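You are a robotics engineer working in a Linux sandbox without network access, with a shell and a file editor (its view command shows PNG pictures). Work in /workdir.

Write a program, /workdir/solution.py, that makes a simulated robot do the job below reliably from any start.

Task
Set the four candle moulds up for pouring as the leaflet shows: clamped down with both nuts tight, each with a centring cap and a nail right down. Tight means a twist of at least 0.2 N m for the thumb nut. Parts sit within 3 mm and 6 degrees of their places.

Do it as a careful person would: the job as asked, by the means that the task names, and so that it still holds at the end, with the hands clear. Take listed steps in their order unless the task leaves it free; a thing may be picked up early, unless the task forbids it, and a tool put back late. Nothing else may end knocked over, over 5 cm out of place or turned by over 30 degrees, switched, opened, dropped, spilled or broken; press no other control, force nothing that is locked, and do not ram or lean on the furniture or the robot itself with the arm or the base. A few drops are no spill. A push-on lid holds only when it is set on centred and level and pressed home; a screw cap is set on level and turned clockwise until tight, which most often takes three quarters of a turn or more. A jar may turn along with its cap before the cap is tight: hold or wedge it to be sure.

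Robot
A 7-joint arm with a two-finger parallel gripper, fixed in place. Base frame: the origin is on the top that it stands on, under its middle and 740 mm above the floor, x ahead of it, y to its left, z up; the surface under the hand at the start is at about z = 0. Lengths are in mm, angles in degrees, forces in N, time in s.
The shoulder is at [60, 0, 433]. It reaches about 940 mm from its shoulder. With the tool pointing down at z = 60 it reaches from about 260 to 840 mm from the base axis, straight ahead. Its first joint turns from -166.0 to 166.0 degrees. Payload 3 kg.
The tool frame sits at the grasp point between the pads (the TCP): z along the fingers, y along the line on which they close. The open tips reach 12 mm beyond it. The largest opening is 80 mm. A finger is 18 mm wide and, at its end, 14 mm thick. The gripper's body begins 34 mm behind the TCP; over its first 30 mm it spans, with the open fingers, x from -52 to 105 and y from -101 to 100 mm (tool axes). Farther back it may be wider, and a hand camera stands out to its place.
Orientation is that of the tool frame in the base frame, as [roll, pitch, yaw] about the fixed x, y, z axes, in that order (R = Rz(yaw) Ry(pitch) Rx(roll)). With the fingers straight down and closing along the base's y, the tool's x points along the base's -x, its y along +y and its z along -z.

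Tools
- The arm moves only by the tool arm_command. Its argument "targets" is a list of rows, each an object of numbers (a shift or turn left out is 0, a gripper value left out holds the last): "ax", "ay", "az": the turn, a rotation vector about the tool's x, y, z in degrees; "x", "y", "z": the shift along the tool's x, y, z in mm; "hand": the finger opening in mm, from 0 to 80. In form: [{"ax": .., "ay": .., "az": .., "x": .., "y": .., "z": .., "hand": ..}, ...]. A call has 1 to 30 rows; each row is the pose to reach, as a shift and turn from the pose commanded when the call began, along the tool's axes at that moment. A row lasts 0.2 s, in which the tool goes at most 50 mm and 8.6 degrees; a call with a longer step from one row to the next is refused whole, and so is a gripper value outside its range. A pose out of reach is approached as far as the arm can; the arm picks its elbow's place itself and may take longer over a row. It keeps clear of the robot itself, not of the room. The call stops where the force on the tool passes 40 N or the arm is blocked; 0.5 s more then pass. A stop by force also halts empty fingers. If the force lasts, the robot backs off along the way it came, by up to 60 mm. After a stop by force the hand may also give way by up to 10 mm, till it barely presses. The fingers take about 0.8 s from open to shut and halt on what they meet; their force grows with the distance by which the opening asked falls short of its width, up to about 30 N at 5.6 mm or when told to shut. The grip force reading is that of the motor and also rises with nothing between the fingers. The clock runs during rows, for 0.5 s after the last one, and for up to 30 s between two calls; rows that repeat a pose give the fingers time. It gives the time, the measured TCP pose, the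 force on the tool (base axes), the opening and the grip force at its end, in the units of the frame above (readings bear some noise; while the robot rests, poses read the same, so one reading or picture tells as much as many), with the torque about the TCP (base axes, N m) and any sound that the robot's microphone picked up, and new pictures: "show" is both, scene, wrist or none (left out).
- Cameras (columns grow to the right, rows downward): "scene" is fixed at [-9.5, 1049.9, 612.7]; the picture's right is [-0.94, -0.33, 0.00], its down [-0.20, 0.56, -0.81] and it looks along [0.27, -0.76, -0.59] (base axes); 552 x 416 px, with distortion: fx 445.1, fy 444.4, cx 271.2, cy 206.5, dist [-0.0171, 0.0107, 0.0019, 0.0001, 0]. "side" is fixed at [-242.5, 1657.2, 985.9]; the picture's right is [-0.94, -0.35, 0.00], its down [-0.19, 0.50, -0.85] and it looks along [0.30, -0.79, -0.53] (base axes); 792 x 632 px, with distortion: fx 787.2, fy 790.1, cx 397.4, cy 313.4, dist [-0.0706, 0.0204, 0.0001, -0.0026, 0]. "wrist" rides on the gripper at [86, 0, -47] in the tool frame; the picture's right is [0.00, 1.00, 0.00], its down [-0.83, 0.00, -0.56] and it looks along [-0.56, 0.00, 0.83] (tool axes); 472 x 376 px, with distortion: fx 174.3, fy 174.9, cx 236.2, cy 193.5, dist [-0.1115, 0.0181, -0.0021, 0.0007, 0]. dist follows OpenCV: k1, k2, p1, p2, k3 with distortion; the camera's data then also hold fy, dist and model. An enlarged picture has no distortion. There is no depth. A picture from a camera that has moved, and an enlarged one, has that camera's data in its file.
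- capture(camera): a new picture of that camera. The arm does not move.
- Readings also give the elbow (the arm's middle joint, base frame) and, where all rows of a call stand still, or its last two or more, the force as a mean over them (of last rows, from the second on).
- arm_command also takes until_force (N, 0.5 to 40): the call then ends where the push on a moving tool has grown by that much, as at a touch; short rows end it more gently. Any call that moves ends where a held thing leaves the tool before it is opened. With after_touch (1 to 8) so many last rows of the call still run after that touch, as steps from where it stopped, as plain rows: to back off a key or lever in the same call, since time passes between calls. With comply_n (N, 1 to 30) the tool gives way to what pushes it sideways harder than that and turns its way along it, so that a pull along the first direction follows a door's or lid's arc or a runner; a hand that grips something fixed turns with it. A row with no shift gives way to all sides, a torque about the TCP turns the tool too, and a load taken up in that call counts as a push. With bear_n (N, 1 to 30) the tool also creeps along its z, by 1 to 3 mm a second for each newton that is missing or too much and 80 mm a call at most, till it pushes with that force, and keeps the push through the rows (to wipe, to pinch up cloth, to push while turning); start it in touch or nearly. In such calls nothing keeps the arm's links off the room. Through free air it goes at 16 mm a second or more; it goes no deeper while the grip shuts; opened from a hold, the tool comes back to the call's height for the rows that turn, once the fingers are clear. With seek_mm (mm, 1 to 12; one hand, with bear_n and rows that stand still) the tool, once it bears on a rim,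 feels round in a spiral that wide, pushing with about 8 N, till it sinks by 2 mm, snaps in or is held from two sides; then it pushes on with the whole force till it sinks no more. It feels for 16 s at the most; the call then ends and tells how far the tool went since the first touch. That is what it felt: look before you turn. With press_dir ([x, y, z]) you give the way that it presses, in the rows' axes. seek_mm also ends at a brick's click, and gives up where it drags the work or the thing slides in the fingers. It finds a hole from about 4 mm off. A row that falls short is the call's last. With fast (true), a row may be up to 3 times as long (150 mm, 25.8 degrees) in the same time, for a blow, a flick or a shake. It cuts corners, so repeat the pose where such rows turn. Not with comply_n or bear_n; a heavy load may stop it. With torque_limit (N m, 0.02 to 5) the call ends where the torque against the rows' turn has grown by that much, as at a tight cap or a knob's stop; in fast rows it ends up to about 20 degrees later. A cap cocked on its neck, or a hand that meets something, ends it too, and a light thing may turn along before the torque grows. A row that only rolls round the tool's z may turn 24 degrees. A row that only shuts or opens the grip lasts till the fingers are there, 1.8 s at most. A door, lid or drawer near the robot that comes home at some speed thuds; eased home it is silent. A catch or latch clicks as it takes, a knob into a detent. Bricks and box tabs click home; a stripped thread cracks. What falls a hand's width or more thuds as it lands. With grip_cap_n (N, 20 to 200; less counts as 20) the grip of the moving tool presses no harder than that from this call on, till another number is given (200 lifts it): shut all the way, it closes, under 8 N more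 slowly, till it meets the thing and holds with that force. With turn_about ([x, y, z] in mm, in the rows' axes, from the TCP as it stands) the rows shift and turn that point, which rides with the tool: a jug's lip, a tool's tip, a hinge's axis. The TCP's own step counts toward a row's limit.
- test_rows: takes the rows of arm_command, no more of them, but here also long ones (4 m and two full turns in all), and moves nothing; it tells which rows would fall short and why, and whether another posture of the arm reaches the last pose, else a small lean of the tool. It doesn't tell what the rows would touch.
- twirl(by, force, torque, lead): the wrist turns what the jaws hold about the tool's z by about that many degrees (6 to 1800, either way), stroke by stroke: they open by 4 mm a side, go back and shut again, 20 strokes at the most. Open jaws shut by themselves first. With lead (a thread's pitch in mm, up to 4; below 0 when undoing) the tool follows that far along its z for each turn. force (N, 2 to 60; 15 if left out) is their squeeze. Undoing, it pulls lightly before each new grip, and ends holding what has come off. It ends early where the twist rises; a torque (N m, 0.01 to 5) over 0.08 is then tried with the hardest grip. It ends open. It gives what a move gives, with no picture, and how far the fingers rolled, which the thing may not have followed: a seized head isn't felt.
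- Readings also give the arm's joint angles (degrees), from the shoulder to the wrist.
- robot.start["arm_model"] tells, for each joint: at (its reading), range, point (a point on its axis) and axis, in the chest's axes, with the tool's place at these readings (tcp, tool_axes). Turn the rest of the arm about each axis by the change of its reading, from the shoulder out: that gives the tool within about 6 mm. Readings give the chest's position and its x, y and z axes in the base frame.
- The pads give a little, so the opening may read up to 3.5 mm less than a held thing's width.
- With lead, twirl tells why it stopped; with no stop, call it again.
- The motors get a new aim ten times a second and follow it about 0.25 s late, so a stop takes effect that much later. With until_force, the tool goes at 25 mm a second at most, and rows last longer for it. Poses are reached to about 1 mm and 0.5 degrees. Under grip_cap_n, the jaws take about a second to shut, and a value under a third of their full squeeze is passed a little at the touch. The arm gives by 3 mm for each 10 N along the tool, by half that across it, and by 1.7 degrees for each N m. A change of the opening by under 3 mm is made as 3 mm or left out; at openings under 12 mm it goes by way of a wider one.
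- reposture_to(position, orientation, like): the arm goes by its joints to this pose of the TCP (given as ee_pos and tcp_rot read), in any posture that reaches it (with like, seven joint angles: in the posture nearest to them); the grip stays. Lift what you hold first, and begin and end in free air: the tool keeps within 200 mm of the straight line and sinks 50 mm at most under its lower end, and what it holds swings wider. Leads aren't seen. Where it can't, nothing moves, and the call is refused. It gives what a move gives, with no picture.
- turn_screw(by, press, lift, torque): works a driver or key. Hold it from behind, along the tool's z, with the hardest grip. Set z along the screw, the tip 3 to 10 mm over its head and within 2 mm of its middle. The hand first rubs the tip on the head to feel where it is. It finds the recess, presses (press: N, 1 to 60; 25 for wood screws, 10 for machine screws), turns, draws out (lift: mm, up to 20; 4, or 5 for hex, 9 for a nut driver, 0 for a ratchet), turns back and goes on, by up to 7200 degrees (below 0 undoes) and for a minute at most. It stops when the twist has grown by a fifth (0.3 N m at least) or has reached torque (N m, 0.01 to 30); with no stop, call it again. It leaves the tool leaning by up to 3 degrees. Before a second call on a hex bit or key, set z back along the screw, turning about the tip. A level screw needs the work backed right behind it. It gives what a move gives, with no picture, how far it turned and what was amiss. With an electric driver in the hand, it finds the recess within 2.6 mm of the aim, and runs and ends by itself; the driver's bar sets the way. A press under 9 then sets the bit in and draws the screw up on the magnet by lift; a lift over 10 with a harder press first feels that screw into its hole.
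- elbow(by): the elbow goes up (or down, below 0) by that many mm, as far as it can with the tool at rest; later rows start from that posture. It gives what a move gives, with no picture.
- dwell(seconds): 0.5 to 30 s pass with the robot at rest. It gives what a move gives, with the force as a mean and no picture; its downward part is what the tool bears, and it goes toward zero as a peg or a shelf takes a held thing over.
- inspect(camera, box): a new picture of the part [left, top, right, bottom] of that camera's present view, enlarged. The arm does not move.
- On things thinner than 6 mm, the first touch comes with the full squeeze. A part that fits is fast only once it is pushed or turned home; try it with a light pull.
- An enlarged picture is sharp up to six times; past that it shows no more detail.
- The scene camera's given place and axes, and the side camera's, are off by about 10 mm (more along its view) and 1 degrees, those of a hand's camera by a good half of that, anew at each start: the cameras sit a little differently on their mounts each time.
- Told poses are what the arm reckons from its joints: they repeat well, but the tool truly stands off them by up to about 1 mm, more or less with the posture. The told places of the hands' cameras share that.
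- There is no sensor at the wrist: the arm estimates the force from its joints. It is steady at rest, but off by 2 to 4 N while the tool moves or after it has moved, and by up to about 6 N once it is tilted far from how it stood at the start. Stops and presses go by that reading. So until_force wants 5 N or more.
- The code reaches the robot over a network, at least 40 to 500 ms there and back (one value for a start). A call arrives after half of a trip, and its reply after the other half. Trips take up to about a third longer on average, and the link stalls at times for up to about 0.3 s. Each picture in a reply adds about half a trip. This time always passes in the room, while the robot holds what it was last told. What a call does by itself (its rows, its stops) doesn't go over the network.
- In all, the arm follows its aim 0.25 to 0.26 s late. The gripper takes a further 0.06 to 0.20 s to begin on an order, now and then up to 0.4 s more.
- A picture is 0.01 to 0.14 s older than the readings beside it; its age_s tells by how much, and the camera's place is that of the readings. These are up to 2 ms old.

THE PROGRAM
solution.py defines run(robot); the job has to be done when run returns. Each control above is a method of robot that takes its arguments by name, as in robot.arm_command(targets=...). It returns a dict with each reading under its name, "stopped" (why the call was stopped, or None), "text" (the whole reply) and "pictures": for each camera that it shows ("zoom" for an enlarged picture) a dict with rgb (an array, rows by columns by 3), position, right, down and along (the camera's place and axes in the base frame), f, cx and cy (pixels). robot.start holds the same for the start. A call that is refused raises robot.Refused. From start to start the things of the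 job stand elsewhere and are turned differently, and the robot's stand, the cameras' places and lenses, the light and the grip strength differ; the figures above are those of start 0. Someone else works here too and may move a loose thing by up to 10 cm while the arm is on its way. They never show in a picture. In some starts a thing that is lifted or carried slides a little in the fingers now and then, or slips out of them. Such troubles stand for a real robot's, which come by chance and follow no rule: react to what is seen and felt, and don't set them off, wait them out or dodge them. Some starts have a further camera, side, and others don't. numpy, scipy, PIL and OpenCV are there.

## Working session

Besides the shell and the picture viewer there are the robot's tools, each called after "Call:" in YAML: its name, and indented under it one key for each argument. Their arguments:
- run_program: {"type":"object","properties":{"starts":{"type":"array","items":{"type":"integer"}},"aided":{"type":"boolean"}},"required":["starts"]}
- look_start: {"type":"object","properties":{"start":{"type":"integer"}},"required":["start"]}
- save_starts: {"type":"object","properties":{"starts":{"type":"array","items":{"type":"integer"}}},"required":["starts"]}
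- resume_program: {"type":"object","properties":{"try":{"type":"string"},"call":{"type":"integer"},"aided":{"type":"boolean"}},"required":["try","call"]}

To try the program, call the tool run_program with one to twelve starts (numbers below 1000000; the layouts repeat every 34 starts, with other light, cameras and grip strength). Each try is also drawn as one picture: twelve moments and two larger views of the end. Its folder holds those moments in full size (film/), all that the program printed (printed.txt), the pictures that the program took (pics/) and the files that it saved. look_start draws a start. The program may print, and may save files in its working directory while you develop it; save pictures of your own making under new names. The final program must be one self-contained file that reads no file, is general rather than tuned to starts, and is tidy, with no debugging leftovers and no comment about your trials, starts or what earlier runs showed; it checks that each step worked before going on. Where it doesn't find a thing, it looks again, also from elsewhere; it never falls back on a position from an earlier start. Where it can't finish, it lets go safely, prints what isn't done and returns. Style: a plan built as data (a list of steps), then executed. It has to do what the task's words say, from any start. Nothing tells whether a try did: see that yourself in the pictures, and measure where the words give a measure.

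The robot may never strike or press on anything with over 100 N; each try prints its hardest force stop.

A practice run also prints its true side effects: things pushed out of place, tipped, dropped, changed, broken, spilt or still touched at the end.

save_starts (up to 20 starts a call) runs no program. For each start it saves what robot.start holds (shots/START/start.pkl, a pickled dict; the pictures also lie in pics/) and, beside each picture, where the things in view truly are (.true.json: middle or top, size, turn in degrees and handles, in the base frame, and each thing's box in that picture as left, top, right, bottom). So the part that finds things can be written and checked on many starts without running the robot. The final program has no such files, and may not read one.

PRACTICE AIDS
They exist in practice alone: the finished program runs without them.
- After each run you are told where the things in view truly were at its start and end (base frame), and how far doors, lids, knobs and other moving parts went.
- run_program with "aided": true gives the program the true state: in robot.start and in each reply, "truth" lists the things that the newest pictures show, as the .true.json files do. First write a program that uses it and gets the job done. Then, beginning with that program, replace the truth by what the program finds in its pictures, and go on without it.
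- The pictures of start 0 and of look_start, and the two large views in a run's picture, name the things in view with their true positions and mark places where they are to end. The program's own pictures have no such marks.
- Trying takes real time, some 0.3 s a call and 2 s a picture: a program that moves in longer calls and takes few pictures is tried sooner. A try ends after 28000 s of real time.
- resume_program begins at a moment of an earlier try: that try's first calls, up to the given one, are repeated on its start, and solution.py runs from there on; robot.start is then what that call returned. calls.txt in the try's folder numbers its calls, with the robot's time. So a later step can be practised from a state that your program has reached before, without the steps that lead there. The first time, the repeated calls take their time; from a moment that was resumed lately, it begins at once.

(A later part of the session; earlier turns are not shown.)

```bash
cd /workdir && cat src/s8_job.py
```

```text
# ----------------------------------------------------------------------------------------- the job

HOVER = 45  # How high over a part the hand stands to look at it closely.
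NUDGES = [(0, 0), (0, 0), (0.8, 0), (-0.8, 0), (0, 0.8), (0, -0.8)]  # Tried when a part catches.
CLAMP_TOP, PITCH, TWIST = 68, 1.25, 0.4


class Seat(NamedTuple):
    """Where a part belongs, in the cooling plate's frame."""

    name: str
    kind: Kind
    T: np.ndarray


def descent(T, load=None):
    """Poses on the way straight down to T."""
    height = aloft(T, load)[2, 3] - T[2, 3]
    return [raised(T, by) for by in (max(height, HOVER), 20, 0)]


def landings(goals, load):
    """The options for lowering a load onto one of the (cost, pose) goals."""
    grip = inv(load.T)
    tools = [(cost, goal @ grip, goal) for cost, goal in goals]
    return [(cost + lean_cost(T), descent(T, load), goal) for cost, T, goal in tools
            if is_level(T) and lean_of(T) < 85]


def attitudes(part):
    """The turns with which a part may be set down: upright, on its side, and as it is."""
    sideways = [pitched(part.kind.side) @ at(yaw=spin) for spin in range(0, 360, 15)]
    return ([] if part.kind is NAILS else [ORIGIN], [] if part.kind is CLAMPS else sideways,
            [pose(part.T[:3, :3], 0)])


class Fitter:
    """The steps of the job. Each may be run again after a setback."""

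    def __init__(self, robot):
        self.arm = Arm(robot)
        self.bench, self.failed_grasps = Bench(self.arm), []

    def survey(self):
        self.bench.survey()

    def seat_goals(self, seat):
        yaws = (0, 180) if seat.kind.keyed else range(0, 360, 15)
        return [(drop / 10, self.bench.plate.T @ seat.T @ at(z=drop, yaw=yaw))
                for drop in seat.kind.drops for yaw in yaws]

    def free_goals(self, part, turns):
        """Poses in which a part, turned so, can be set down and taken up again."""
        space, goals = self.bench.space(part), []
        rests = [raised(part.shape.resting(turn), 3) for turn in turns]
        height, width, _ = part.kind.holds[-1]
        for spot in self.bench.free_spots(part) if turns else ():
            for yaw in range(0, 360, 30):
                T, cost = at(*spot, yaw) @ rests[0], 0
                if 60 < tilt_of(T) < 120:
                    again = at(*apply(T, height * UP) + 12 * UP) @ grip_pose(0, heading(-T[:, 2]), 40)
                    cost = space.cheapest([(0, descent(again), None)], width + SPARE, self.arm.joints)[0]
                goals += [(cost, at(*spot, yaw) @ rest) for rest in rests if cost < np.inf]
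        return goals

    def prospects(self, seat, part):
        """Holds and goals for a part: its seat, else places to set it down and take it anew."""
        upright, sideways, as_it_is = attitudes(part)
        yield square_holds, self.seat_goals(seat)
        yield square_holds, self.free_goals(part, upright)
        if tilt_of(part.T) > 45:
            yield square_holds, self.free_goals(part, sideways)
        yield rough_holds, self.free_goals(part, as_it_is)

    def best_grasp(self, part, holds, goals, coming=(), bound=np.inf):
        """The best grasp that can bring a part to one of the goals, and the posture to begin it in."""
        bodies, best = [*self.bench.bodies(part), *coming], None
        space = Space(bodies + self.bench.fences, self.arm.jams)
        for grasp in grasps(part, holds(part), bodies) if goals else ():
            repeats = sum(norm(motion_of(inv(T) @ grasp.T)) < 25 for T in self.failed_grasps)
            option = grasp.cost + 2 * repeats, descent(grasp.T), None
            cost, first, _ = space.cheapest([option], grasp.opening, self.arm.joints, bound)
            if first is not None:
                options = landings(goals, part.moved(at(y=grasp.aside) @ inv(grasp.T)))
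                cost, last, _ = space.cheapest([(cost + c, *rest) for c, *rest in options],
                                               grasp.width + SPARE, first, bound)
                if last is not None:
                    bound, best = cost - 0.05, (grasp._replace(cost=cost), first)
        return best

    def pick(self, seat):
        """Takes up a part for this seat."""
        bench, kind = self.bench, seat.kind
        in_the_way = bench.riders(bench.plate)
        for part in sorted(bench.stock(kind), key=lambda part: (
                part not in in_the_way, tilt_of(part.T) > 5, -norm(part.middle - SHOULDER))):
            for holds, goals in self.prospects(seat, part):
                if plan := self.best_grasp(part, holds, goals):
                    return self.take(part, *plan)
        raise Setback(f"no {kind.name} was found that the hand can take")

    def take(self, part, grasp, joints):
        arm, bench, kind = self.arm, self.bench, part.kind
        self.failed_grasps.append(grasp.T)
        bench.travel(joints)
        arm.set_opening(grasp.opening)
        T = bench.sight(part) @ grasp.T
        self.lower(T)
        arm.set_opening(0)
        part.T = T @ at(y=grasp.aside) @ inv(T) @ part.T
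        if not grasp.least < arm.opening < grasp.width + 3:
            arm.set_opening(grasp.opening)
            raise Setback(f"the fingers didn't close on the {kind.name}")
        self.failed_grasps.pop()
        bench.loose.remove(part)
        arm.load = Part(kind, inv(T) @ part.T)
        arm.rise()

    def make_room(self, seats):
        """Moves aside the caps that would be hard to get at once these seats are filled."""
        coming = [Part(seat.kind, self.bench.plate.T @ seat.T) for seat in seats]
        if self.arm.load:
            self.put_down()
        if self.bench.missing(CAPS):
            self.bench.search(CAPS)
        for cap in self.bench.stock(CAPS):
            if min(body.distance(cap.skin).min() for body in coming) < 100:
                task = cap, square_holds, self.free_goals(cap, [ORIGIN])
                later = self.best_grasp(*task, coming)
                if now := self.best_grasp(*task, (), later[0].cost - 2.5 if later else np.inf):
                    self.take(cap, *now)
                    self.put_down()

    def carry(self, goals):
        """Brings the held part over the easiest of these goals and gives that one, if there is any."""
        arm = self.arm
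        options = landings(goals, arm.load)
        _, joints, goal = self.bench.space().cheapest(options, round(arm.opening) + SPARE, arm.joints)
        if goal is not None:
            self.bench.travel(joints)
        return goal

    def sight_load(self, view=None):
        """Measures how the part sits in the fingers; tells whether it is seen there."""
        arm, part = self.arm, self.arm.load.moved(self.arm.T)
        view = view or arm.look(around([part], 25))
        view.screens = view.screens[:1]
        axis, closing = part.T[:3, 2], arm.T[:3, 1]
        across = unit(np.cross(closing, axis) + 1e-9 * part.T[:3, 0])
        pads = pose(np.c_[across, np.cross(axis, across), axis], apply(arm.T, PAD_MIDDLE * UP))
        turn, found = 1.5 * arm.load.kind.keyed, []
        for spans, step in (([3, 0, 3, 0, 2, 0], 1.5),
                            ([12, 0, 32, 0, 50, turn], max(2, part.shape.radius / 20))):
            found.append(locate([view], [part], pads, spans, [2, 1, 2, 1, 2, turn], (), step))
            if found[0][1] > SURE:
                break
        change, share = found[-1 if found[-1][1] > found[0][1] + 0.05 else 0]
        if share > POSSIBLE:
            arm.load.T = inv(arm.T) @ change @ part.T
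        view.screens = arm.screens()
        return share > POSSIBLE

    def let_go(self, place):
        """Opens the fingers, and looks how the part has come to rest at this place."""
        arm, bench = self.arm, self.bench
        part, arm.load, arm.clue = Part(arm.load.kind, place), None, place
        arm.set_opening(arm.opening + SPARE - 3)
        arm.lift(HOVER)
        change, share = locate([arm.look(around([part], 12))], [part], at(*part.middle),
                               [3, 3, 6, 0, 0, 0], [2, 2, 3, 2, 2, 3], bench.bodies())
        if share < SURE:
            raise Setback(f"the {part.kind.name} isn't seen where it was let go")
        part.T = change @ part.T
        bench.loose.append(part)

    def put_down(self):
        """Sets the held part on a free spot by touch; it is turned only if it is seen in the hand."""
        arm, seen = self.arm, self.sight_load()
        part = Part(arm.load.kind, arm.T @ arm.load.T)
        for turns in attitudes(part)[0 if seen else -1:]:
            goal = self.carry(self.free_goals(part, turns))
            if goal is not None:
                if not arm.feel(raised(goal @ inv(arm.load.T), 12), 9):
                    arm.feel(raised(arm.aim, -24), 6, step=2)
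                self.let_go(goal)
                return
        raise Setback(f"there is no place to put the {part.kind.name} down")

    def lower(self, T):
        """Goes down to T through what should be free air."""
        if self.arm.feel(T, 9):
            self.bench.review()
            raise Setback("the hand met something on its way down")

    def line_up(self, place, depth):
        """Brings the held part by sight close over a place on the plate; gives it as it is seen."""
        arm = self.arm
        for _ in range(3):
            goal, held = self.bench.plate.T @ place, arm.load.T
            mouth = square(goal[:2, 3], 25, 25, [goal[2, 3] + depth - 10])
            view = arm.look(np.vstack([around([arm.load.moved(arm.T)], 12), mouth]))
            if not self.sight_load(view) or tilt_of(inv(held) @ arm.load.T) > 10:
                raise Setback(f"the {arm.load.kind.name} has shifted in the fingers")
            goal = self.bench.sight_assembly(view, goal) @ goal
            above = raised(goal @ inv(arm.load.T), depth + 18)
            if norm(motion_of(inv(arm.T) @ above)) < 4:
                break
            self.lower(above)
        return goal

    def insert(self, seat, goal):
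        """Lowers the held part into its seat by touch; gives the place where it went in."""
        arm, kind, place = self.arm, seat.kind, inv(self.bench.plate.T) @ goal
        depth = seat.T[2, 3] + kind.entry - goal[2, 3]
        for nudge in NUDGES:
            goal = self.line_up(place, depth)
            tool = at(*nudge) @ goal @ inv(arm.load.T)
            self.lower(raised(tool, depth + 5))
            bottom = raised(tool, 0 if kind is NAILS else -3)
            arm.feel(bottom, 7, step=2)
            for _ in range(3):
                if 1.5 < arm.T[2, 3] - tool[2, 3] < depth - 2:
                    arm.feel(bottom, 15, step=2)
            short = arm.T[2, 3] - tool[2, 3]
            if short < 2.5:
                return goal
            arm.lift(depth + 18 - short)
        raise Setback(f"the {kind.name} stopped {short:.0f} mm above its seat")

    def is_seated(self, part, seat):
        miss = inv(self.bench.plate.T @ seat.T) @ part.T
        x, y, z = apply(miss, part.shape.middle) - part.shape.middle
        turn = abs(wrapped(yaw_of(miss), 180)) * part.kind.keyed
        across, along = part.kind.leeway
        return np.hypot(x, y) < across and abs(z) < along and max(tilt_of(miss), turn) < 5

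    def fit(self, seat):
        """Puts a part on its seat, after setting it down for a better grip if need be."""
        arm, bench, kind = self.arm, self.bench, seat.kind
        for _ in range(5):
            if not arm.load:
                if bench.missing(kind):
                    bench.search(kind, [bench.plate.T @ seat.T])
                for part in bench.stock(kind):
                    if self.is_seated(part, seat):
                        bench.loose.remove(part)
                        bench.fitted[seat.name] = Part(kind, bench.plate.T @ seat.T)
                        return
                self.pick(seat)
            goal = self.carry(self.seat_goals(seat)) if self.sight_load() else None
            if goal is None:
                self.put_down()
            else:
                self.let_go(flattened(self.insert(seat, goal), seat.T[2, 3]))
        raise Setback(f"the {kind.name} won't sit in its place")

    def hover_over(self, seat, height, opening, rolls=((),)):
        """Brings the upright hand over a fitted part; gives the pose with its pads at that height."""
        arm, bench, part = self.arm, self.bench, self.bench.fitted[seat.name]
        poses = [part.T @ grip_pose(height, yaw) for yaw in range(0, 360, 15)]
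        options = [(rank, [*descent(T), *(T @ at(yaw=roll) for roll in way)], T)
                   for T in poses for rank, way in enumerate(rolls)]
        _, joints, T = bench.space(part).cheapest(options, opening, arm.joints)
        bench.travel(joints)
        arm.set_opening(opening)
        T = bench.sight_assembly(arm.look(around([part], 35)), part.T) @ T
        self.lower(raised(T, 25))
        return T

    def over_nut(self, seat):
        """Brings the hand over a nut; gives the pose to grip it and its gap to the clamp plate."""
        T = self.hover_over(seat, 14, 38, rolls=((-70, 70), (-40, 40), (-20, 20), ()))
        nut = self.bench.fitted[seat.name]
        change, share = locate([self.arm.look(around([nut], 8))], [nut], nut.T, [1.5, 1.5, 9, 0, 0, 0],
                               [0.5, 0.5, 5, 0, 0, 0], self.bench.bodies(nut))
        if share < LIKELY:
            raise Setback("the nut isn't seen on its stud")
        nut.T = raised(nut.T, change[2, 3])
        return change @ T, nut.T[2, 3] - CLAMP_TOP

    def turn_nut(self, grip, by, force):
        """Turns a nut clockwise; tells whether the twist rose to TWIST."""
        self.lower(grip)
        reply = self.arm.call("twirl", by=float(by), force=force, torque=TWIST, lead=PITCH)
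        return "torque asked" in (reply["stopped"] or "")

    def run_down(self, seat):
        """Turns a nut till it nearly touches; pulled tight alone it would tip the clamp plate."""
        for _ in range(8):
            grip, gap = self.over_nut(seat)
            if gap < 1.2:
                return
            self.turn_nut(grip, min(360 * (gap - 0.6) / PITCH, 700), 15)
        raise Setback(f"the nut is still {gap:.1f} mm over the clamp plate")

    def tighten(self, seat):
        """Turns a nut till the twist is felt, or till the hardest grip has slipped round it."""
        felt = any(self.turn_nut(self.over_nut(seat)[0], 400, 30) for _ in range(2))
        if self.over_nut(seat)[1] > 1:
            raise Setback("the nut is stuck" if felt else "the nut doesn't come down")

    def press(self, seat):
        """Pushes a nail home with the shut fingertips, and feels that its head is low enough."""
        T = self.hover_over(seat, 109, 0)
        self.arm.feel(raised(T, -8), 12, step=2.5)
        proud = self.arm.T[2, 3] - T[2, 3]
        self.arm.lift(HOVER)
        if abs(proud) > 2:
            raise Setback(f"the nail's head is {proud:.0f} mm off its height")

    def check(self, seats):
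        """Looks at these seats from two sides, and fills again any that has lost its part."""
        bench, views = self.bench, []
        for seat in seats:
            if seat.name not in bench.fitted:
                self.fit(seat)
        for side in (-70, 70):
            bench.stand_over(bench.plate.middle, 260, side)
            views.append(self.arm.look(around(bench.assembly, 10)))
        bench.sight_assembly(views[-1], bench.plate.T)
        for seat in seats:
            part = bench.fitted[seat.name]
            if ratings(views, [part], ORIGIN[None], 1, bench.bodies(part))[0] < LIKELY:
                del bench.fitted[seat.name]
                raise Setback(f"{seat.name} isn't seen in its place")

    def give_up(self):
        """Puts down whatever is held and takes the hand away."""
        if self.arm.load:
            with suppress(Setback):
                self.put_down()
        if self.arm.load:
            self.arm.feel(raised(self.arm.T, -self.arm.T[2, 3]), 6)
            self.let_go(self.arm.T @ self.arm.load.T)
        self.arm.rise()


def seats(kind, places, z):
    return [Seat(f"{kind.name} {k + 1}", kind, at(*place, z)) for k, place in enumerate(places)]


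def build_plan(plate):
    """The job as a list of (what it is called, step, arguments), the nearest recess first."""
    recesses = sorted(RECESSES, key=lambda place: norm(apply(plate.T, (*place, 0)) - SHOULDER))
    moulds, caps, nails = (seats(kind, recesses, z) for kind, z in
                           ((MOULDS, 10), (CAPS, 71.2), (NAILS, 14)))
    clamp, nuts = Seat(CLAMPS.name, CLAMPS, at(z=62)), seats(NUTS, STUDS, 75.4)
    return [*((f"fit {seat.name}", Fitter.fit, (seat,)) for seat in moulds),
            ("check the moulds", Fitter.check, (moulds,)),
            ("make room round the plate", Fitter.make_room, ([clamp, *nuts],)),
            *((f"fit {seat.name}", Fitter.fit, (seat,)) for seat in [clamp, *nuts]),
            *((f"run {seat.name} down", Fitter.run_down, (seat,)) for seat in nuts[::-1]),
            *((f"tighten {seat.name}", Fitter.tighten, (seat,)) for seat in nuts * 2),
            *((f"fit {seat.name}", Fitter.fit, (seat,)) for seat in caps + nails),
            *((f"press {seat.name} home", Fitter.press, (seat,)) for seat in nails),
            ("check the set-up", Fitter.check, (caps,))]


def attempt(fitter, name, step, arguments, tries=12):
    """Runs a step till it works; tells whether it did."""
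    for _ in range(tries):
        try:
            step(fitter, *arguments)
            return True
        except Setback as setback:
            print(f"{name}: {setback}")
    return False


def run(robot):
    fitter = Fitter(robot)
    if not attempt(fitter, "find the parts", Fitter.survey, ()):
        print("Not done: the kit wasn't found, so nothing is set up")
        return
    plan = build_plan(fitter.bench.plate)
    for done, entry in enumerate(plan):
        if not attempt(fitter, *entry):
            attempt(fitter, "let go", Fitter.give_up, (), tries=2)
            print("Not done: " + ", ".join(name for name, _, _ in plan[done:]))
            return
    print("The moulds are ready for pouring.")
```

```bash
cd /workdir && cat src/s4_kinematics.py src/s5_planning.py src/s6_arm.py
```

```text
# -------------------------------------------------------------------------------------- kinematics

SHOULDER = np.array([60.0, 0.0, 433.0])
UPPER_ARM, ELBOW_OFFSET, FOREARM, WRIST_OFFSET, TOOL_LENGTH = 316, 82.5, 384, 88, 207.1
LINKS = [SHOULDER, (0, 0, 0), (0, 0, UPPER_ARM), (ELBOW_OFFSET, 0, 0), (-ELBOW_OFFSET, 0, FOREARM),
         (0, 0, 0), (-WRIST_OFFSET, 0, 0)]
LIMITS = np.array([[-164, -99, -164, 6, -164, -33, -209], [164, 99, 164, 174, 164, 179, 119]])

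# Balls that cover the arm from the elbow on: joint frame (7 is the tool's), x, y, z, radius.
ARM_BALLS = np.array([(2, 0, 0, -80, 62), (3, 0, -55, 0, 60), (3, 0, 55, 0, 60),
                      (4, 0, 0, -300, 60), (4, 0, 0, -220, 60), (4, 0, 55, -150, 45),
                      (4, 0, 80, -80, 35), (4, 0, 70, 0, 55), (5, 0, 0, 0, 52),
                      (6, 0, 0, -35, 48), (6, 0, 0, 20, 48), (6, 0, 0, 70, 46),
                      (6, 0, -60, 80, 32)], float)
HAND_BALLS = np.array([(7, 0, y, z, 30) for y in (-78, -39, 0, 39, 78) for z in (-58, -92)]
                      + [(7, 98, 0, -65, 48), (7, -34, 0, -68, 27)], float)
SHOULDER_BALLS = np.array([(0, 0, 65, 0, 78), (0, 0, 0, 0, 62), (0, 0, -65, 0, 78),
                           (0, 0, -45, -65, 70), (1, 0, 45, 65, 62)], float)
# Upright parts of the robot itself (its column, its foot, its mast): x, y, top, radius.
COLUMNS = np.array([(60, 0, 330, 66), (60, 0, 140, 74), (-20, 0, 160, 78), (-165, 165, 2000, 45)])


def frames_of(joints):
    """For each row of joint angles, the frames of the seven joints and of the tool."""
    q = np.radians(np.atleast_2d(joints))
    T, frames = np.eye(4), []
    for k, link in enumerate(LINKS):
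        i, j = (2, 0) if k % 2 else (0, 1)
        turn = np.tile(pose(np.eye(3), link), (len(q), 1, 1))
        turn[:, i, i] = turn[:, j, j] = np.cos(q[:, k])
        turn[:, j, i], turn[:, i, j] = np.sin(q[:, k]), -np.sin(q[:, k])
        T = T @ turn
        frames.append(T)
    return np.stack(frames + [T @ pose(np.eye(3), TOOL_LENGTH * UP)], 1)


def room_to_limits(joints):
    return np.minimum(joints - LIMITS[0], LIMITS[1] - joints)


def postures(T):
    """Joint angles that put the tool at T, for every other degree of the last joint."""
    def dot(a, b):
        return (a * b).sum(-1, keepdims=True)

    def angle(a, b, about):
        return np.arctan2(dot(np.cross(a, b), about), dot(a, b))

    x, y, z, position = T[:3].T
    j7, wrist_side, shoulder_side = grid(np.radians(np.arange(*LIMITS[:, 6], 2)),
                                         (-1, 1), (-1, 1)).T[..., None]
    back = np.cos(j7) * x - np.sin(j7) * y
    wrist = position - TOOL_LENGTH * z + WRIST_OFFSET * back - SHOULDER
    span, wrist = norm(wrist, axis=1, keepdims=True), unit(wrist)
    upper, fore = np.hypot([UPPER_ARM, FOREARM], ELBOW_OFFSET)
    upper_kink, fore_kink = np.arctan2(ELBOW_OFFSET, [UPPER_ARM, FOREARM])
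    with np.errstate(invalid="ignore"):
        j4 = (np.pi + upper_kink + fore_kink
              - np.arccos((upper ** 2 + fore ** 2 - span ** 2) / (2 * upper * fore)))
        slant = fore_kink + np.arccos((fore ** 2 + span ** 2 - upper ** 2) / (2 * fore * span))
        a, b = dot(wrist, z), -dot(wrist, back)
        j6 = np.arctan2(b, a) + wrist_side * np.arccos(np.cos(slant) / np.hypot(a, b))
        axis5 = np.cos(j6) * z - np.sin(j6) * back
        axis4 = unit(np.cross(wrist, axis5))
        axis3 = np.cos(j4) * axis5 - np.sin(j4) * np.cross(axis4, axis5)
        j1 = np.arctan2(shoulder_side * axis3[:, 1:2], shoulder_side * axis3[:, :1])
        j2 = shoulder_side * np.arccos(axis3[:, 2:])
        j3 = angle(np.c_[-np.sin(j1), np.cos(j1), 0 * j1], axis4, axis3)
        j5 = angle(axis4, np.cross(z, back), axis5)
        joints = np.degrees(np.c_[j1, j2, j3, j4, j5, wrapped(j6, 2 * np.pi), j7])
        return joints[(room_to_limits(joints) > 1).all(1)]


def follow(joints, start, goal):
    """The postures that these become as the tool goes straight from start to goal."""
    way = motion_of(inv(start) @ goal)
    n = 1 + int(max(norm(way[:3]) / 15, norm(way[3:]) / 8))
    joints = np.array(joints, float, ndmin=2)
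    for share in [*np.arange(1, n + 1) / n, 1, 1]:
        aim, frames = start @ motion(share * way), frames_of(joints)
        tool = frames[:, 7]
        axes = np.stack([frames[:, k, :3, 1 if k % 2 else 2] for k in range(7)], 1)
        levers = tool[:, None, :3, 3] - frames[:, :7, :3, 3]
        jacobian = np.concatenate([np.radians(np.cross(axes, levers)), axes], 2)
        turn = Rotation.from_matrix(aim[:3, :3] @ tool[:, :3, :3].transpose(0, 2, 1))
        miss = np.c_[aim[:3, 3] - tool[:, :3, 3], turn.as_rotvec(degrees=True)]
        square = jacobian.transpose(0, 2, 1) @ jacobian + 1e-3 * np.eye(6)
        joints = joints + (jacobian @ np.linalg.solve(square, miss[..., None]))[..., 0]
    return joints


def ball_centres(frames, balls):
    local = np.c_[balls[:, 1:4], np.ones(len(balls))]
    return np.einsum("nbij,bj->nbi", frames[:, balls[:, 0].astype(int), :3], local)


def self_clearance(frames):
    """How far the forearm, wrist and hand stay from the rest of the robot."""
    balls = np.vstack([ARM_BALLS, HAND_BALLS])
    centres, radii = ball_centres(frames, balls), balls[:, 4]
    gaps = [np.hypot(norm(centres[..., :2] - (x, y), axis=2), np.maximum(centres[..., 2] - top, 0))
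            - radius for x, y, top, radius in COLUMNS]
    shoulder = ball_centres(frames, SHOULDER_BALLS).transpose(1, 0, 2)
    for centre, radius in zip(shoulder, SHOULDER_BALLS[:, 4]):
        gaps.append(norm(centres - centre[:, None], axis=2) - radius)
    return (np.min(gaps, 0) - radii).min(1)
# ---------------------------------------------------------------------------------------- planning

FINGERS_DOWN = np.diag([1.0, -1.0, -1.0, 1.0])
PAD_MIDDLE = 3
TALLEST = 100  # The hand swings above this height, so it misses things that have been moved.
BERTH = 17  # The room that the hand keeps from things as it swings past.
SPARE = 13  # How much wider than a part the fingers open.
SHUT = 1.8  # Fingers that are closer than this hold nothing.
LEANS = np.array([0, 8, 15, 25, 35, 45, 55, 65, 80, 90, 100, 120, 135, 155, 180])


def grip_pose(height, yaw, lean=0):
    """The tool with its pads at a height on the z axis and its camera toward yaw.

    A lean above zero tips the hand away from the camera's side.
    """
    return at(0, 0, height, yaw) @ FINGERS_DOWN @ pitched(lean) @ at(z=-PAD_MIDDLE)


def lean_of(T):
    return 180 - tilt_of(T)


def is_level(T):
    """Whether the two fingers are at about the same height."""
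    return abs(T[2, 1]) < 0.27


class Grasp(NamedTuple):
    cost: float
    T: np.ndarray  # The tool's pose.
    width: float
    least: float  # The fingers haven't got the part if they close further than this.
    leeway: float  # How much higher the pads may sit.
    aside: float = 0  # How far the hand stands off the part, which the closing fingers draw in.

    @property
    def opening(self):
        return self.width + SPARE + 2 * abs(self.aside)


def square_holds(part):
    """Grasps with the pads square on a part, so that it stays as it is."""
    downhill = heading(part.T[2, :2]) if tilt_of(part.T) > 5 else 0
    leans = np.unique(wrapped(np.r_[LEANS, -LEANS]))
    for rank, (height, width, leeway) in enumerate(part.kind.holds):
        shifts = spread(leeway - 0.5, 4) if 45 < tilt_of(part.T) < 160 else [0]
        for yaw, lean, shift in grid(range(0, 360, 15), leans, shifts):
            yield Grasp(rank + abs(shift) / 10, part.T @ grip_pose(height + shift, downhill + yaw, lean),
                        width, max(width - 3, SHUT), leeway - abs(shift), part.kind.slide)


def rough_holds(part):
    """Grasps from any side, which let a part turn as it will; they serve to move it elsewhere."""
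    for yaw, lean in grid(range(0, 360, 15), (0, 15, -15, 30, -28, 45, 60)):
        T = at(*part.middle) @ grip_pose(0, yaw, lean)
        x, y, _ = abs(apply(inv(T), part.skin)).T
        width = 2 * y[x < 16].max()
        yield Grasp(width / 10, T, width, SHUT, 10, 26)


def grasps(part, holds, bodies):
    """Those of the holds that leave the pads room among these bodies, easiest first."""
    near = [body for body in bodies if body.distance(part.skin).min() < 30] + [part]
    pads, found = np.vstack([piece.skin(4) for piece in gripper(4.5)[0:6:3]]), []
    for hold in holds:
        if lean_of(hold.T) < 68 and is_level(hold.T):
            rises = np.arange(0, hold.leeway, 0.5)
            points = apply(hold.T, pads + np.sign(pads) * [0, hold.width / 2, 0])
            gaps = clearance(near, (points + rises[:, None, None] * UP).reshape(-1, 3))
            found += [hold._replace(cost=hold.cost + lean_cost(hold.T) + np.sqrt(abs(aside)) / 2,
                                    T=raised(hold.T, rise) @ at(y=aside), aside=aside)
                      for rise in rises[gaps.reshape(len(rises), -1).min(1) > 1.1][:1]
                      for aside in spread(hold.aside, 13)]
    return sorted((grasp for grasp in found if grasp.opening <= 80), key=lambda grasp: grasp.cost)


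def lean_cost(T):
    return lean_of(T) / 40 + (lean_of(T) / 60) ** 2


def lowest(T, load=None):
    """The height of the lowest point of the hand and its load, a body posed in the tool frame."""
    return apply(T, np.vstack([HAND.skin, load.skin]) if load else HAND.skin)[:, 2].min()


def aloft(T, load=None):
    """The pose straight above this one from which the hand may swing."""
    return raised(T, max(TALLEST + BERTH + 11 - lowest(T, load), 0))


def shortfall(value, least, ample):
    """A cost that is 0 from ample up, 1 at least, and infinite below that."""
    return np.where(value < least, np.inf, (np.maximum(ample - value, 0) / (ample - least)) ** 2)


class Space:
    """The free space among a set of bodies; jams are postures to be shunned."""

    def __init__(self, bodies, jams):
        self.cloud, self.jams = np.vstack([body.skin for body in bodies]), jams
        sparse = self.cloud[np.unique(self.cloud // 12, axis=0, return_index=True)[1]]
        self.tree, self.sparse_tree, self.known = cKDTree(self.cloud), cKDTree(sparse), {}

    def near(self, T, middle, radius):
        return apply(inv(T), self.cloud[self.tree.query_ball_point(apply(T, middle), radius)])

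    def hand_gaps(self, T, opening):
        """The room left round the fingers, and round the rest of the hand."""
        points = self.near(T, (20, 0, -50), 160)
        points = points[(points[:, 2] < 40) & (points[:, 0] > -80)]
        gaps = []
        for piece in gripper(opening) + HAND_FITTINGS:
            middle = apply(T, (*piece.centre, (piece.z0 + piece.z1) / 2))
            height = middle[2] - abs(T[2, :3]) @ (*piece.size, (piece.z1 - piece.z0) / 2)
            gaps.append(min(piece.distance(points).min(initial=25), height))
        return min(gaps[:6]), min(gaps[6:])

    def body_gap(self, shape, T):
        return shape.distance(self.near(T, shape.middle, shape.radius + 25)).min(initial=25)

    def arm_gaps(self, frames):
        gaps = self.sparse_tree.query(ball_centres(frames, ARM_BALLS), distance_upper_bound=115)[0]
        return (gaps - ARM_BALLS[:, 4]).min(1) - 3

    def posture_costs(self, joints):
        frames = frames_of(joints)
        awkward = ((np.minimum(joints[:, 1], 0) / 70) ** 2 + (joints[:, 2] / 110) ** 2
                   + (joints[:, 4] / 150) ** 2)
        stretched = shortfall(joints[:, 3], 36, 55)
        flipped = np.interp(abs(joints[:, 4]), (55, 90, 115, 135), (0, 4.5, 4.5, 3.5))
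        jammed = sum(4 * (abs(joints - jam)[:, :6].max(1) < 25) for jam in self.jams)
        return (awkward + stretched + flipped + jammed
                + 1.5 * shortfall(room_to_limits(joints), 3, 24).sum(1)
                + 3 * shortfall(self_clearance(frames), 14, 50)
                + 3 * shortfall(self.arm_gaps(frames), 12, 50))

    def ways_through(self, poses):
        """The postures from which the tool can go straight through these poses, and their costs."""
        first = joints = postures(poses[0])
        cost = np.zeros(len(first))
        for start, goal in zip([None, *poses], poses):
            if not len(cost):
                break
            if start is not None:
                joints = follow(joints, start, goal)
                cost[norm(frames_of(joints)[:, 7, :3, 3] - goal[:3, 3], axis=1) > 1] = np.inf
            cost = cost + self.posture_costs(joints) / len(poses)
            keep = np.isfinite(cost)
            first, joints, cost = first[keep], joints[keep], cost[keep]
        return first, cost

    def hand_cost(self, poses, opening):
        fingers, hand = np.transpose([self.hand_gaps(T, opening) for T in poses])
        return (1.5 * shortfall(fingers, 0.5, 5) + 2 * shortfall(hand, 4, 18)).max()

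    def recall(self, method, poses, *arguments):
        """What a method gives for these poses, worked out once for all that are nearly the same."""
        rounded = np.rint(np.array(poses)[:, :3] * [12, 12, 12, 0.7]).astype(int)
        key = method.__name__, rounded.tobytes(), arguments
            self.known[key] = method(poses, *arguments)

    def cheapest(self, options, opening, present, bound=np.inf):
        """The best of these (cost, poses, label) options, as (total cost, posture, label)."""
        best = (bound, None, None)
        for cost, poses, label in sorted(options, key=lambda option: option[0]):
            if cost < best[0]:
                cost += self.recall(self.hand_cost, poses, opening)
            if cost < best[0]:
                first, costs = self.recall(self.ways_through, poses)
                costs = cost + costs + 0.5 * abs(first - present).max(1, initial=0) / 180
                if costs.min(initial=np.inf) < best[0]:
                    best = (costs.min(), first[costs.argmin()], label)
        return best

    def gap(self, T, opening, load):
        """The room left round a swinging hand and its load."""
        carried = self.body_gap(load.shape, T @ load.T) if load else np.inf
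        return min(carried, *self.hand_gaps(T, opening), lowest(T, load) - TALLEST)

    def is_clear(self, start, goal, opening, load):
        """Whether the arm can swing between two postures; it may be tight only near the ends."""
        n = 2 + int(abs(goal - start).max() / 1.2)
        frames = frames_of(np.linspace(start, goal, n))
        for gaps in (self_clearance(frames), self.arm_gaps(frames)):
            if gaps[0] < -20:  # The mast stands in the hollow of the forearm, which the balls fill.
                gaps = gaps[np.argmax(gaps > 13):]
            if gaps.min() < min(11, gaps[0] - 2):
                return False
        tools, needed = frames[:, 7], BERTH
        for end in tools[[0, -1]]:
            away = norm(tools[:, :3, 3] - end[:3, 3], axis=1)
            needed = np.minimum(needed, self.gap(end, opening, load) - 1 + away / 8)
        return all(self.gap(tools[k], opening, load) >= needed[k]
                   for k in sorted(range(n), key=lambda k: k % 8))

    def stopovers(self, start, goal, opening, load):
        """Postures beside the start of a swing, and above its two ends and its middle."""
        yield from (start + turn * np.eye(7)[0] for turn in (-25, 25)
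                    if abs(start[0] + turn) < LIMITS[1, 0])
        level = frames_of([start, goal])[:, 7, 2, 3].max()
        for joints in np.linspace(start, goal, 3):
            T = frames_of(joints)[0, 7]
            for rise, out in grid((5, 35, 70, 120, 190), (0, 50, -50, 120)):
                above = at(*out * unit(T[:2, 3] - SHOULDER[:2]), level + rise - T[2, 3]) @ T
                choices, costs = self.ways_through([above])
                if len(choices) and self.gap(above, opening, load) > BERTH + 1:
                    yield choices[np.argmin(costs + norm(choices - joints, axis=1) / 10)]

    def route(self, start, goal, opening, load):
        """Postures that lead clear of everything to the goal, over a higher way where need be."""
        if self.is_clear(start, goal, opening, load):
            return [goal]
        nodes = np.array([start, goal, *self.stopovers(start, goal, opening, load)])
        lengths = norm(nodes[:, None] - nodes, axis=2) + 8 * (1 - np.eye(len(nodes)))
        queue, reached = [(0, 0, (0,))], set()
        while queue:
            _, length, way = heapq.heappop(queue)
            end = way[-1]
            if end in reached or end and not self.is_clear(*nodes[list(way[-2:])], opening, load):
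                continue
            if end == 1:
                return nodes[list(way[1:])]
            reached.add(end)
            for k in set(range(len(nodes))) - reached:
                longer = length + lengths[end, k]
                heapq.heappush(queue, (longer + lengths[k, 1], longer, (*way, k)))
        raise NoWay("the arm has no clear way there")
# --------------------------------------------------------------------------------------- the robot


class Arm:
    """The robot's controls in terms of poses in the base frame."""

    def __init__(self, robot):
        self.robot, self.reading = robot, robot.start
        pictures = robot.start["pictures"]
        self.cameras = {name: Camera(picture) for name, picture in pictures.items()}
        self.camera, self.mount = self.cameras["wrist"], inv(self.T) @ told_pose(pictures["wrist"])
        self.aim = self.T
        self.load = None  # The held part, posed in the tool frame.
        self.clue = self.T  # Near where a part was last lost.
        self.jams = []  # The postures in which the arm has been blocked.

    @property
    def T(self):
        rotation = Rotation.from_euler("xyz", self.reading["tcp_rot"], degrees=True)
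        return pose(rotation.as_matrix(), self.reading["ee_pos"])

    @property
    def joints(self):
        return np.array(self.reading["joint angles"], float)

    @property
    def opening(self):
        return self.reading["width"]

    def call(self, control, aim=None, **arguments):
        """Calls a control; aim is the pose that it leaves commanded unless it is stopped."""
        try:
            reply = getattr(self.robot, control)(**arguments)
        except self.robot.Refused as refusal:
            raise NoWay(f"{control} was refused: {refusal}") from refusal
        if "ee_pos" in reply:
            slipped = abs(reply["width"] - self.opening) > 2 or reply["grasp_force"] < 5
            self.reading = reply
            arrived = aim is not None and norm(motion_of(inv(aim) @ self.T)) < 2.5
            self.aim = aim if arrived and not reply["stopped"] else self.T
            if "blocked" in (reply["stopped"] or "") or "robot's body" in reply["text"]:
                self.jams.append(self.joints)
            if self.load and slipped:
                self.report_slip()
        return reply

    def report_slip(self):
        """Shuts the fingers again to learn whether a load that has slipped is still between them."""
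        load, self.load, self.clue = self.load, None, self.T
        self.set_opening(0)
        if self.opening < SHUT:
            raise Setback(f"the {load.kind.name} has left the fingers")
        self.load = load
        raise Setback(f"the {load.kind.name} has slipped in the fingers")

    def rows(self, steps, hand=None, **options):
        rows = [dict(zip(("x", "y", "z", "ax", "ay", "az"), map(float, step))) for step in steps]
        if hand is not None:
            rows = [dict(row, hand=float(hand)) for row in rows]
        return self.call("arm_command", self.aim @ motion(steps[-1]), targets=rows, **options)

    def move(self, T, step=20, **options):
        """Goes straight to T, by step mm a row."""
        way = motion_of(inv(self.aim) @ T)
        n = min(1 + int(max(norm(way[:3]) / step, norm(way[3:]) / 7)), 30)
        return self.rows([way * (k + 1) / n for k in range(n)], **options)

    def feel(self, T, force, step=5):
        """Goes slowly toward T; tells whether something was met on the way."""
        return bool(self.move(T, step, until_force=force)["stopped"])

    def lift(self, by):
        if self.move(raised(self.T, by))["stopped"]:
            raise Setback("the hand was stopped on its way up")

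    def rise(self):
        """Goes straight up to where the hand may swing."""
        by = aloft(self.T, self.load)[2, 3] - self.T[2, 3]
        if by > 3:
            self.lift(by)

    def set_opening(self, opening):
        if abs(opening - self.opening) > 1.5:
            self.rows(np.zeros((2, 6)), hand=np.clip(opening, 0, 80))

    def swing(self, joints, splits=2):
        """Goes by the joints to this posture; a short stretch that is refused is gone straight."""
        start, T = self.T, frames_of(joints)[0, 7]
        angles = Rotation.from_matrix(T[:3, :3]).as_euler("xyz", degrees=True)
        try:
            reply = self.call("reposture_to", T, position=T[:3, 3].tolist(),
                              orientation=angles.tolist(), like=joints.tolist())
        except NoWay:
            if splits:
                self.swing((self.joints + joints) / 2, splits - 1)
                return self.swing(joints, splits - 1)
            reply = self.move(T, 10)
            if reply["stopped"]:
                self.move(start, 10)
        if reply["stopped"] or norm(motion_of(inv(T) @ self.T)) > 15:
            raise Setback(f"the arm fell short: {reply['stopped']}")

    def screens(self):
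        hand = Body(Shape(30, *gripper(self.opening)), self.T)
        return [hand, self.load.moved(self.T)] if self.load else [hand]

    def glance(self, name):
        """A camera's whole picture."""
        picture = self.call("capture", camera=name)["pictures"][name]
        return View(picture, self.cameras[name], self.screens())

    def enlarge(self, box):
        picture = self.call("inspect", camera="wrist", box=[int(v) for v in box])["pictures"]["zoom"]
        return View(picture, self.camera, self.screens())

    def box_round(self, points):
        return self.camera.box_round(apply(inv(self.T @ self.mount @ self.camera.error), points))

    def look(self, points):
        """The wrist camera's picture, enlarged to these points."""
        return self.enlarge(self.box_round(points))

    def look_closely(self, points):
        """Four overlapping pictures that together show these points."""
        low, high = np.reshape(self.box_round(points), (2, 2))
        corners = low + grid((0, 0.4), (0, 0.4)) * (high - low)
        return [self.enlarge(np.r_[corner, corner + 0.6 * (high - low)]) for corner in corners]
```

```bash
cd /workdir && cat dev/dbg.py dev/drop.py dev/rep.py dev/lg.sh dev/ed.py; ls runs | tail -12; ls my/keep/80 | wc -l; ls runs/019_start80 | head
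```

```text
import time, pickle, sys, traceback
np.set_printoptions(precision=2,suppress=True,linewidth=200)
NC=[0]
_log=open('log.txt','w');_print=print
def log(*a): _print(*a,file=_log,flush=True)
def print(*a): log('!!',*a);_print(f'#{NC[0]}',*a)
def show(T): return np.r_[T[:3,3],Rotation.from_matrix(T[:3,:3]).as_euler('xyz',degrees=True)].round(1)
class Proxy:
    def __init__(s,r):s.r=r;s.start=r.start;s.Refused=r.Refused
    def __getattr__(s,control):
        def f(**a):
            NC[0]+=1
            try:r=getattr(s.r,control)(**a)
            except s.Refused as e:
                log(f'#{NC[0]} REFUSED',control,e,np.array(a.get('like',0)));raise
            if 'ee_pos' in r:
                extra=[l for l in r['text'].split('\n') if not l.startswith('stopped') and l.split(':')[0] not in ('time_s','ee_pos','tcp_rot','ft_force','torque','width','grasp_force','joint angles','elbow',"joints allow a turn about the tool's z of",'chest position','chest axes','mean force','stopped','stops so far')]
                o={k:(np.round(v,2).tolist()) for k,v in a.items() if k not in('targets','position','orientation','like')}
                if 'targets' in a:o['to']=[round(v) for v in a['targets'][-1].values()]
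                if 'like' in a:o['dq']=int(abs(np.array(r['joint angles'])-a['like']).max())
                log(f'#{NC[0]}',control[:5],o,'t',r['time_s'],r['ee_pos'],'F',r['ft_force'],'w',r['width'],r['grasp_force'],np.round(r['joint angles']).astype(int).tolist(),r['torque'] if control=='twirl' or 'torque_limit' in a else '',(r['stopped'] or '').split(';')[0].replace('the force on the tool changed by as much as was asked','touch'),extra or '')
            return r
        return f
def draw(view,group,others=(),name=None,S=2):
    im=cv2.resize(view.rgb[:,:,::-1],None,fx=S,fy=S,interpolation=cv2.INTER_CUBIC)
    for u in view.project(view.edges_of(group,others)[0])[0]: cv2.circle(im,tuple(int(v) for v in ((u+.5)*S-.5)*8),10,(0,255,0),-1,cv2.LINE_AA,3)
    if name: cv2.imwrite(f'd{NC[0]:04d}_{name}.jpg',im,[1,70])
    return im
_locate=locate
def locate(views,group,frame,spans,play,others=(),*a,**k):
    ch,s=_locate(views,group,frame,spans,play,others,*a,**k);who=sys._getframe(1).f_code.co_name
    if who not in('sightings','candidates'):
        log('  ',who,'#%d'%NC[0],'%.2f'%s,motion_of(inv(frame)@ch@frame).round(1),show(ch@group[0].T))
        if s<.62:draw(views[0],[b.moved(ch) for b in group],others,who)
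    return ch,s
_sightings=sightings
def sightings(views,group,rests,*a,**k):
    t=time.process_time();f=_sightings(views,group,rests,*a,**k);n=[n for n,v in globals().items() if v is group[0].shape][0]
    if n in('PLATE','RACK','BOARD','LEAFLET'):log('   sightings',n,'%.0fs'%(time.process_time()-t),*['%.2f %s %d;'%(s,T[:2,3].round().astype(int),yaw_of(T)) for s,T in f[:3]])
    return f
_cand=Bench.candidates
def cand(self,kind,views,spots,step,tilts,*a):
    t=time.process_time();f=_cand(self,kind,views,spots,step,tilts,*a)
    log('   cand',kind.name,'#%d'%NC[0],len(views),len(tilts),'%.0fs'%(time.process_time()-t),*['%.2f %s %d;'%(s,p.middle.round().astype(int),tilt_of(p.T)) for s,p in f[:5]])
    if len(views)==3 and f:cv2.imwrite(f'd{NC[0]:04d}_exam.jpg',np.hstack([cv2.resize(draw(v,[f[0][1]],self.bodies()),(520,420)) for v in views]),[1,70])
    return f
Bench.candidates=cand
_ratings=ratings
def ratings(*a,**k):
    r=_ratings(*a,**k)
    if sys._getframe(1).f_code.co_name=='check':log('   check',a[1][0].kind.name,r)
    return r
_calibrate=calibrate
def calibrate(c,p,v,o):
    _calibrate(c,p,v,o);log('   cal',motion_of(c.error),show(p.T),np.array([support([x],[p],o) for x,_ in v]))
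_best=Fitter.best_grasp
def best(self,part,holds,goals,*a):
    t=time.process_time();r=_best(self,part,holds,goals,*a)
    log('   grasp',holds.__name__[:5],part.kind.name,part.middle.round(),'tilt %d'%tilt_of(part.T),len(goals),'%.0fs'%(time.process_time()-t),r and ('lean %d'%lean_of(r[0].T),show(inv(part.T)@r[0].T).tolist(),r[0].width,float(r[0].aside),'%.1f'%r[0].cost));return r
Fitter.best_grasp=best
_attempt=attempt
SHAPES={id(v):n for n,v in list(globals().items()) if isinstance(v,Shape)}
STATES=[]
def snapshot(f,name):
    b=f.bench;p=lambda x:x and (SHAPES.get(id(x.shape)) or (x.shape.step,[vars(q) for q in x.shape.prisms]),x.T)
    STATES.append(dict(name=name,call=NC[0],error=f.arm.camera.error,joints=f.arm.joints,plate=p(b.plate),fitted={k:p(v) for k,v in b.fitted.items()},load=p(f.arm.load),**{k:[p(x) for x in getattr(b,k)] for k in('boards','fences','loose')}))
    pickle.dump(STATES,open('states.pkl','wb'))
def attempt(f,name,*a,**k):
    log('==',name,'#%d'%NC[0]);snapshot(f,name);return _attempt(f,name,*a,**k)
_ts=Bench.take_stock
def ts(self,kind,views,*a):
    class F:bench=self;arm=self.arm
    snapshot(F,'stock '+kind.name);return _ts(self,kind,views,*a)
Bench.take_stock=ts
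_run=run
def run(robot):
    try:_run(Proxy(robot))
    except Exception:print(traceback.format_exc()[-900:])
DROPS={'fit mould 1':0,'fit mould 3':35,'fit clamp plate':0,'fit nut 1':0,'fit nut 2':20,'fit cap 1':0,'fit cap 2':35,'fit cap 4':60,'fit nail 1':0,'fit nail 2':0,'fit nail 4':3}
STEP=[''];LOST={}
_take=Fitter.take
def take(self,*a):
    _take(self,*a);arm=self.arm
    if STEP[0] in DROPS:
        tilt=DROPS.pop(STEP[0]);log('   DROP',tilt)
        if tilt:arm.move(raised(arm.T,5)@pitched(tilt*(1 if arm.T[2,0]<.45 else -1)))
        arm.robot.arm_command(targets=[{'hand':arm.opening+12}])
        arm.report_slip()
Fitter.take=take
_missing=Bench.missing
Bench.missing=lambda self,kind:max(_missing(self,kind)-LOST.get(kind.name,0),0)
_attempt2=attempt
def attempt(f,name,step,a,**k):
    STEP[0]=name
    if name.split()[0] in('run','tighten','check'):return True
    if name.startswith('press') and a[0].name not in f.bench.fitted:return True
    if name.startswith('fit'):
        kind,n=a[0].kind,name[-1];under={'cap':'mould','nail':'cap'}.get(kind.name)
        if under and f'{under} {n}' not in f.bench.fitted:return True
    ok=_attempt2(f,name,step,a,tries=6)
    if not ok:
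        print('GAVE UP',name);_attempt2(f,'let go',Fitter.give_up,(),tries=2)
    return ok or name.startswith('fit ')
_search=Bench.search
def search(self,kind,*a):
    _search(self,kind,*a)
    if self.missing(kind):print('LOST',kind.name);LOST[kind.name]=LOST.get(kind.name,0)+self.missing(kind)
Bench.search=search
from off import *
import lib,os,re
class Run:
    def __init__(s,name):
        s.dir=f'/workdir/runs/{name}';s.k=int(name.split('start')[1]);d=f'/workdir/my/keep/{s.k}'
        d=d if os.path.isdir(d) else s.dir+'/pics'
        fs=sorted((f for f in glob.glob(d+'/*.png') if '/000_' not in f),key=lambda f:int(os.path.basename(f).split('_')[0]))
        n=[int(l.split()[0]) for l in open(s.dir+'/calls.txt') if 'inspect' in l or 'capture' in l]
        assert len(n)==len(fs),(len(n),len(fs));s.files=dict(zip(n,fs))
        s.states=pickle.load(open(s.dir+'/states.pkl','rb'));s.w={0:80}
        for l in open(s.dir+'/log.txt'):
            m=re.match(r'#(\d+) .* w (\S+) ',l)
            if m:s.w[int(m[1])]=float(m[2])
    def fitter(s,call):
        S=[x for x in s.states if x['call']<=call][-1];f=Fitter(Rob(s.k));b=f.bench
        def un(x):
            if not x:return x
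            n,T=x
            if not isinstance(n,str):return Body(Shape(n[0],*[Prism(p['z0'],p['z1'],p['size'],p['centre'],p['holes']) for p in n[1]]),T)
            sh=getattr(lib,n);k=[k for k in KINDS if k.shape is sh]
            return Part(k[0],T) if k else Body(sh,T)
        b.plate=un(S['plate']);b.fitted={k:un(v) for k,v in S['fitted'].items()}
        for k in('boards','fences','loose'):setattr(b,k,[un(x) for x in S[k]])
        f.arm.camera.error=S['error'];s.f=f;return f
    def view(s,call):return pic(s.files[call],s.f.arm,s.w[max(k for k in s.w if k<=call)])
    def last(s,call,n):return [s.view(c) for c in [c for c in s.files if c<=call][-n:]]
def montage(ims,cols,w=400,name='b'):
    ims=[cv2.resize(i,(w,int(w*.8))) for i in ims];ims+=[ims[0]*0]*(-len(ims)%cols)
    cv2.imwrite(f'/workdir/my/{name}.png',np.vstack([np.hstack(ims[i:i+cols]) for i in range(0,len(ims),cols)]))
#!/bin/bash
awk -v a=$2 -v b=$3 '/^#[0-9]+/{n=substr($1,2)+0} n>=a&&n<=b' /workdir/runs/$1/log.txt | sed -e "s/'//g" -e 's/, /,/g' -e 's/until_force/uf/' -e 's/  */ /g' -e 's/ t [0-9.]* / /; s/arm_c //; s/: /:/g; s/stopped in //' | cut -c1-${4:-190}
def sub(f,a,b,n=1):
    f='/workdir/'+f;s=open(f).read();assert s.count(a)>=1,(f,a);open(f,'w').write(s.replace(a,b) if n==0 else s.replace(a,b,n))
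def between(f,a,b,new):
    f='/workdir/'+f;s=open(f).read();i=s.index(a);j=s.index(b,i+1) if b else len(s);open(f,'w').write(s[:i]+new+s[j:])
016_start2
016_start3
016_start6
017_start11
018_start36
018_start37
018_start45
018_start46
018_start51
018_start55
019_start80
019_start89
950
calls.txt
d0041_survey.jpg
d0099_sight.jpg
d0148_exam.jpg
d0337_exam.jpg
d0343_exam.jpg
d0356_sight.jpg
d0378_sight_load.jpg
d0380_sight_load.jpg
d0382_sight_load.jpg
```

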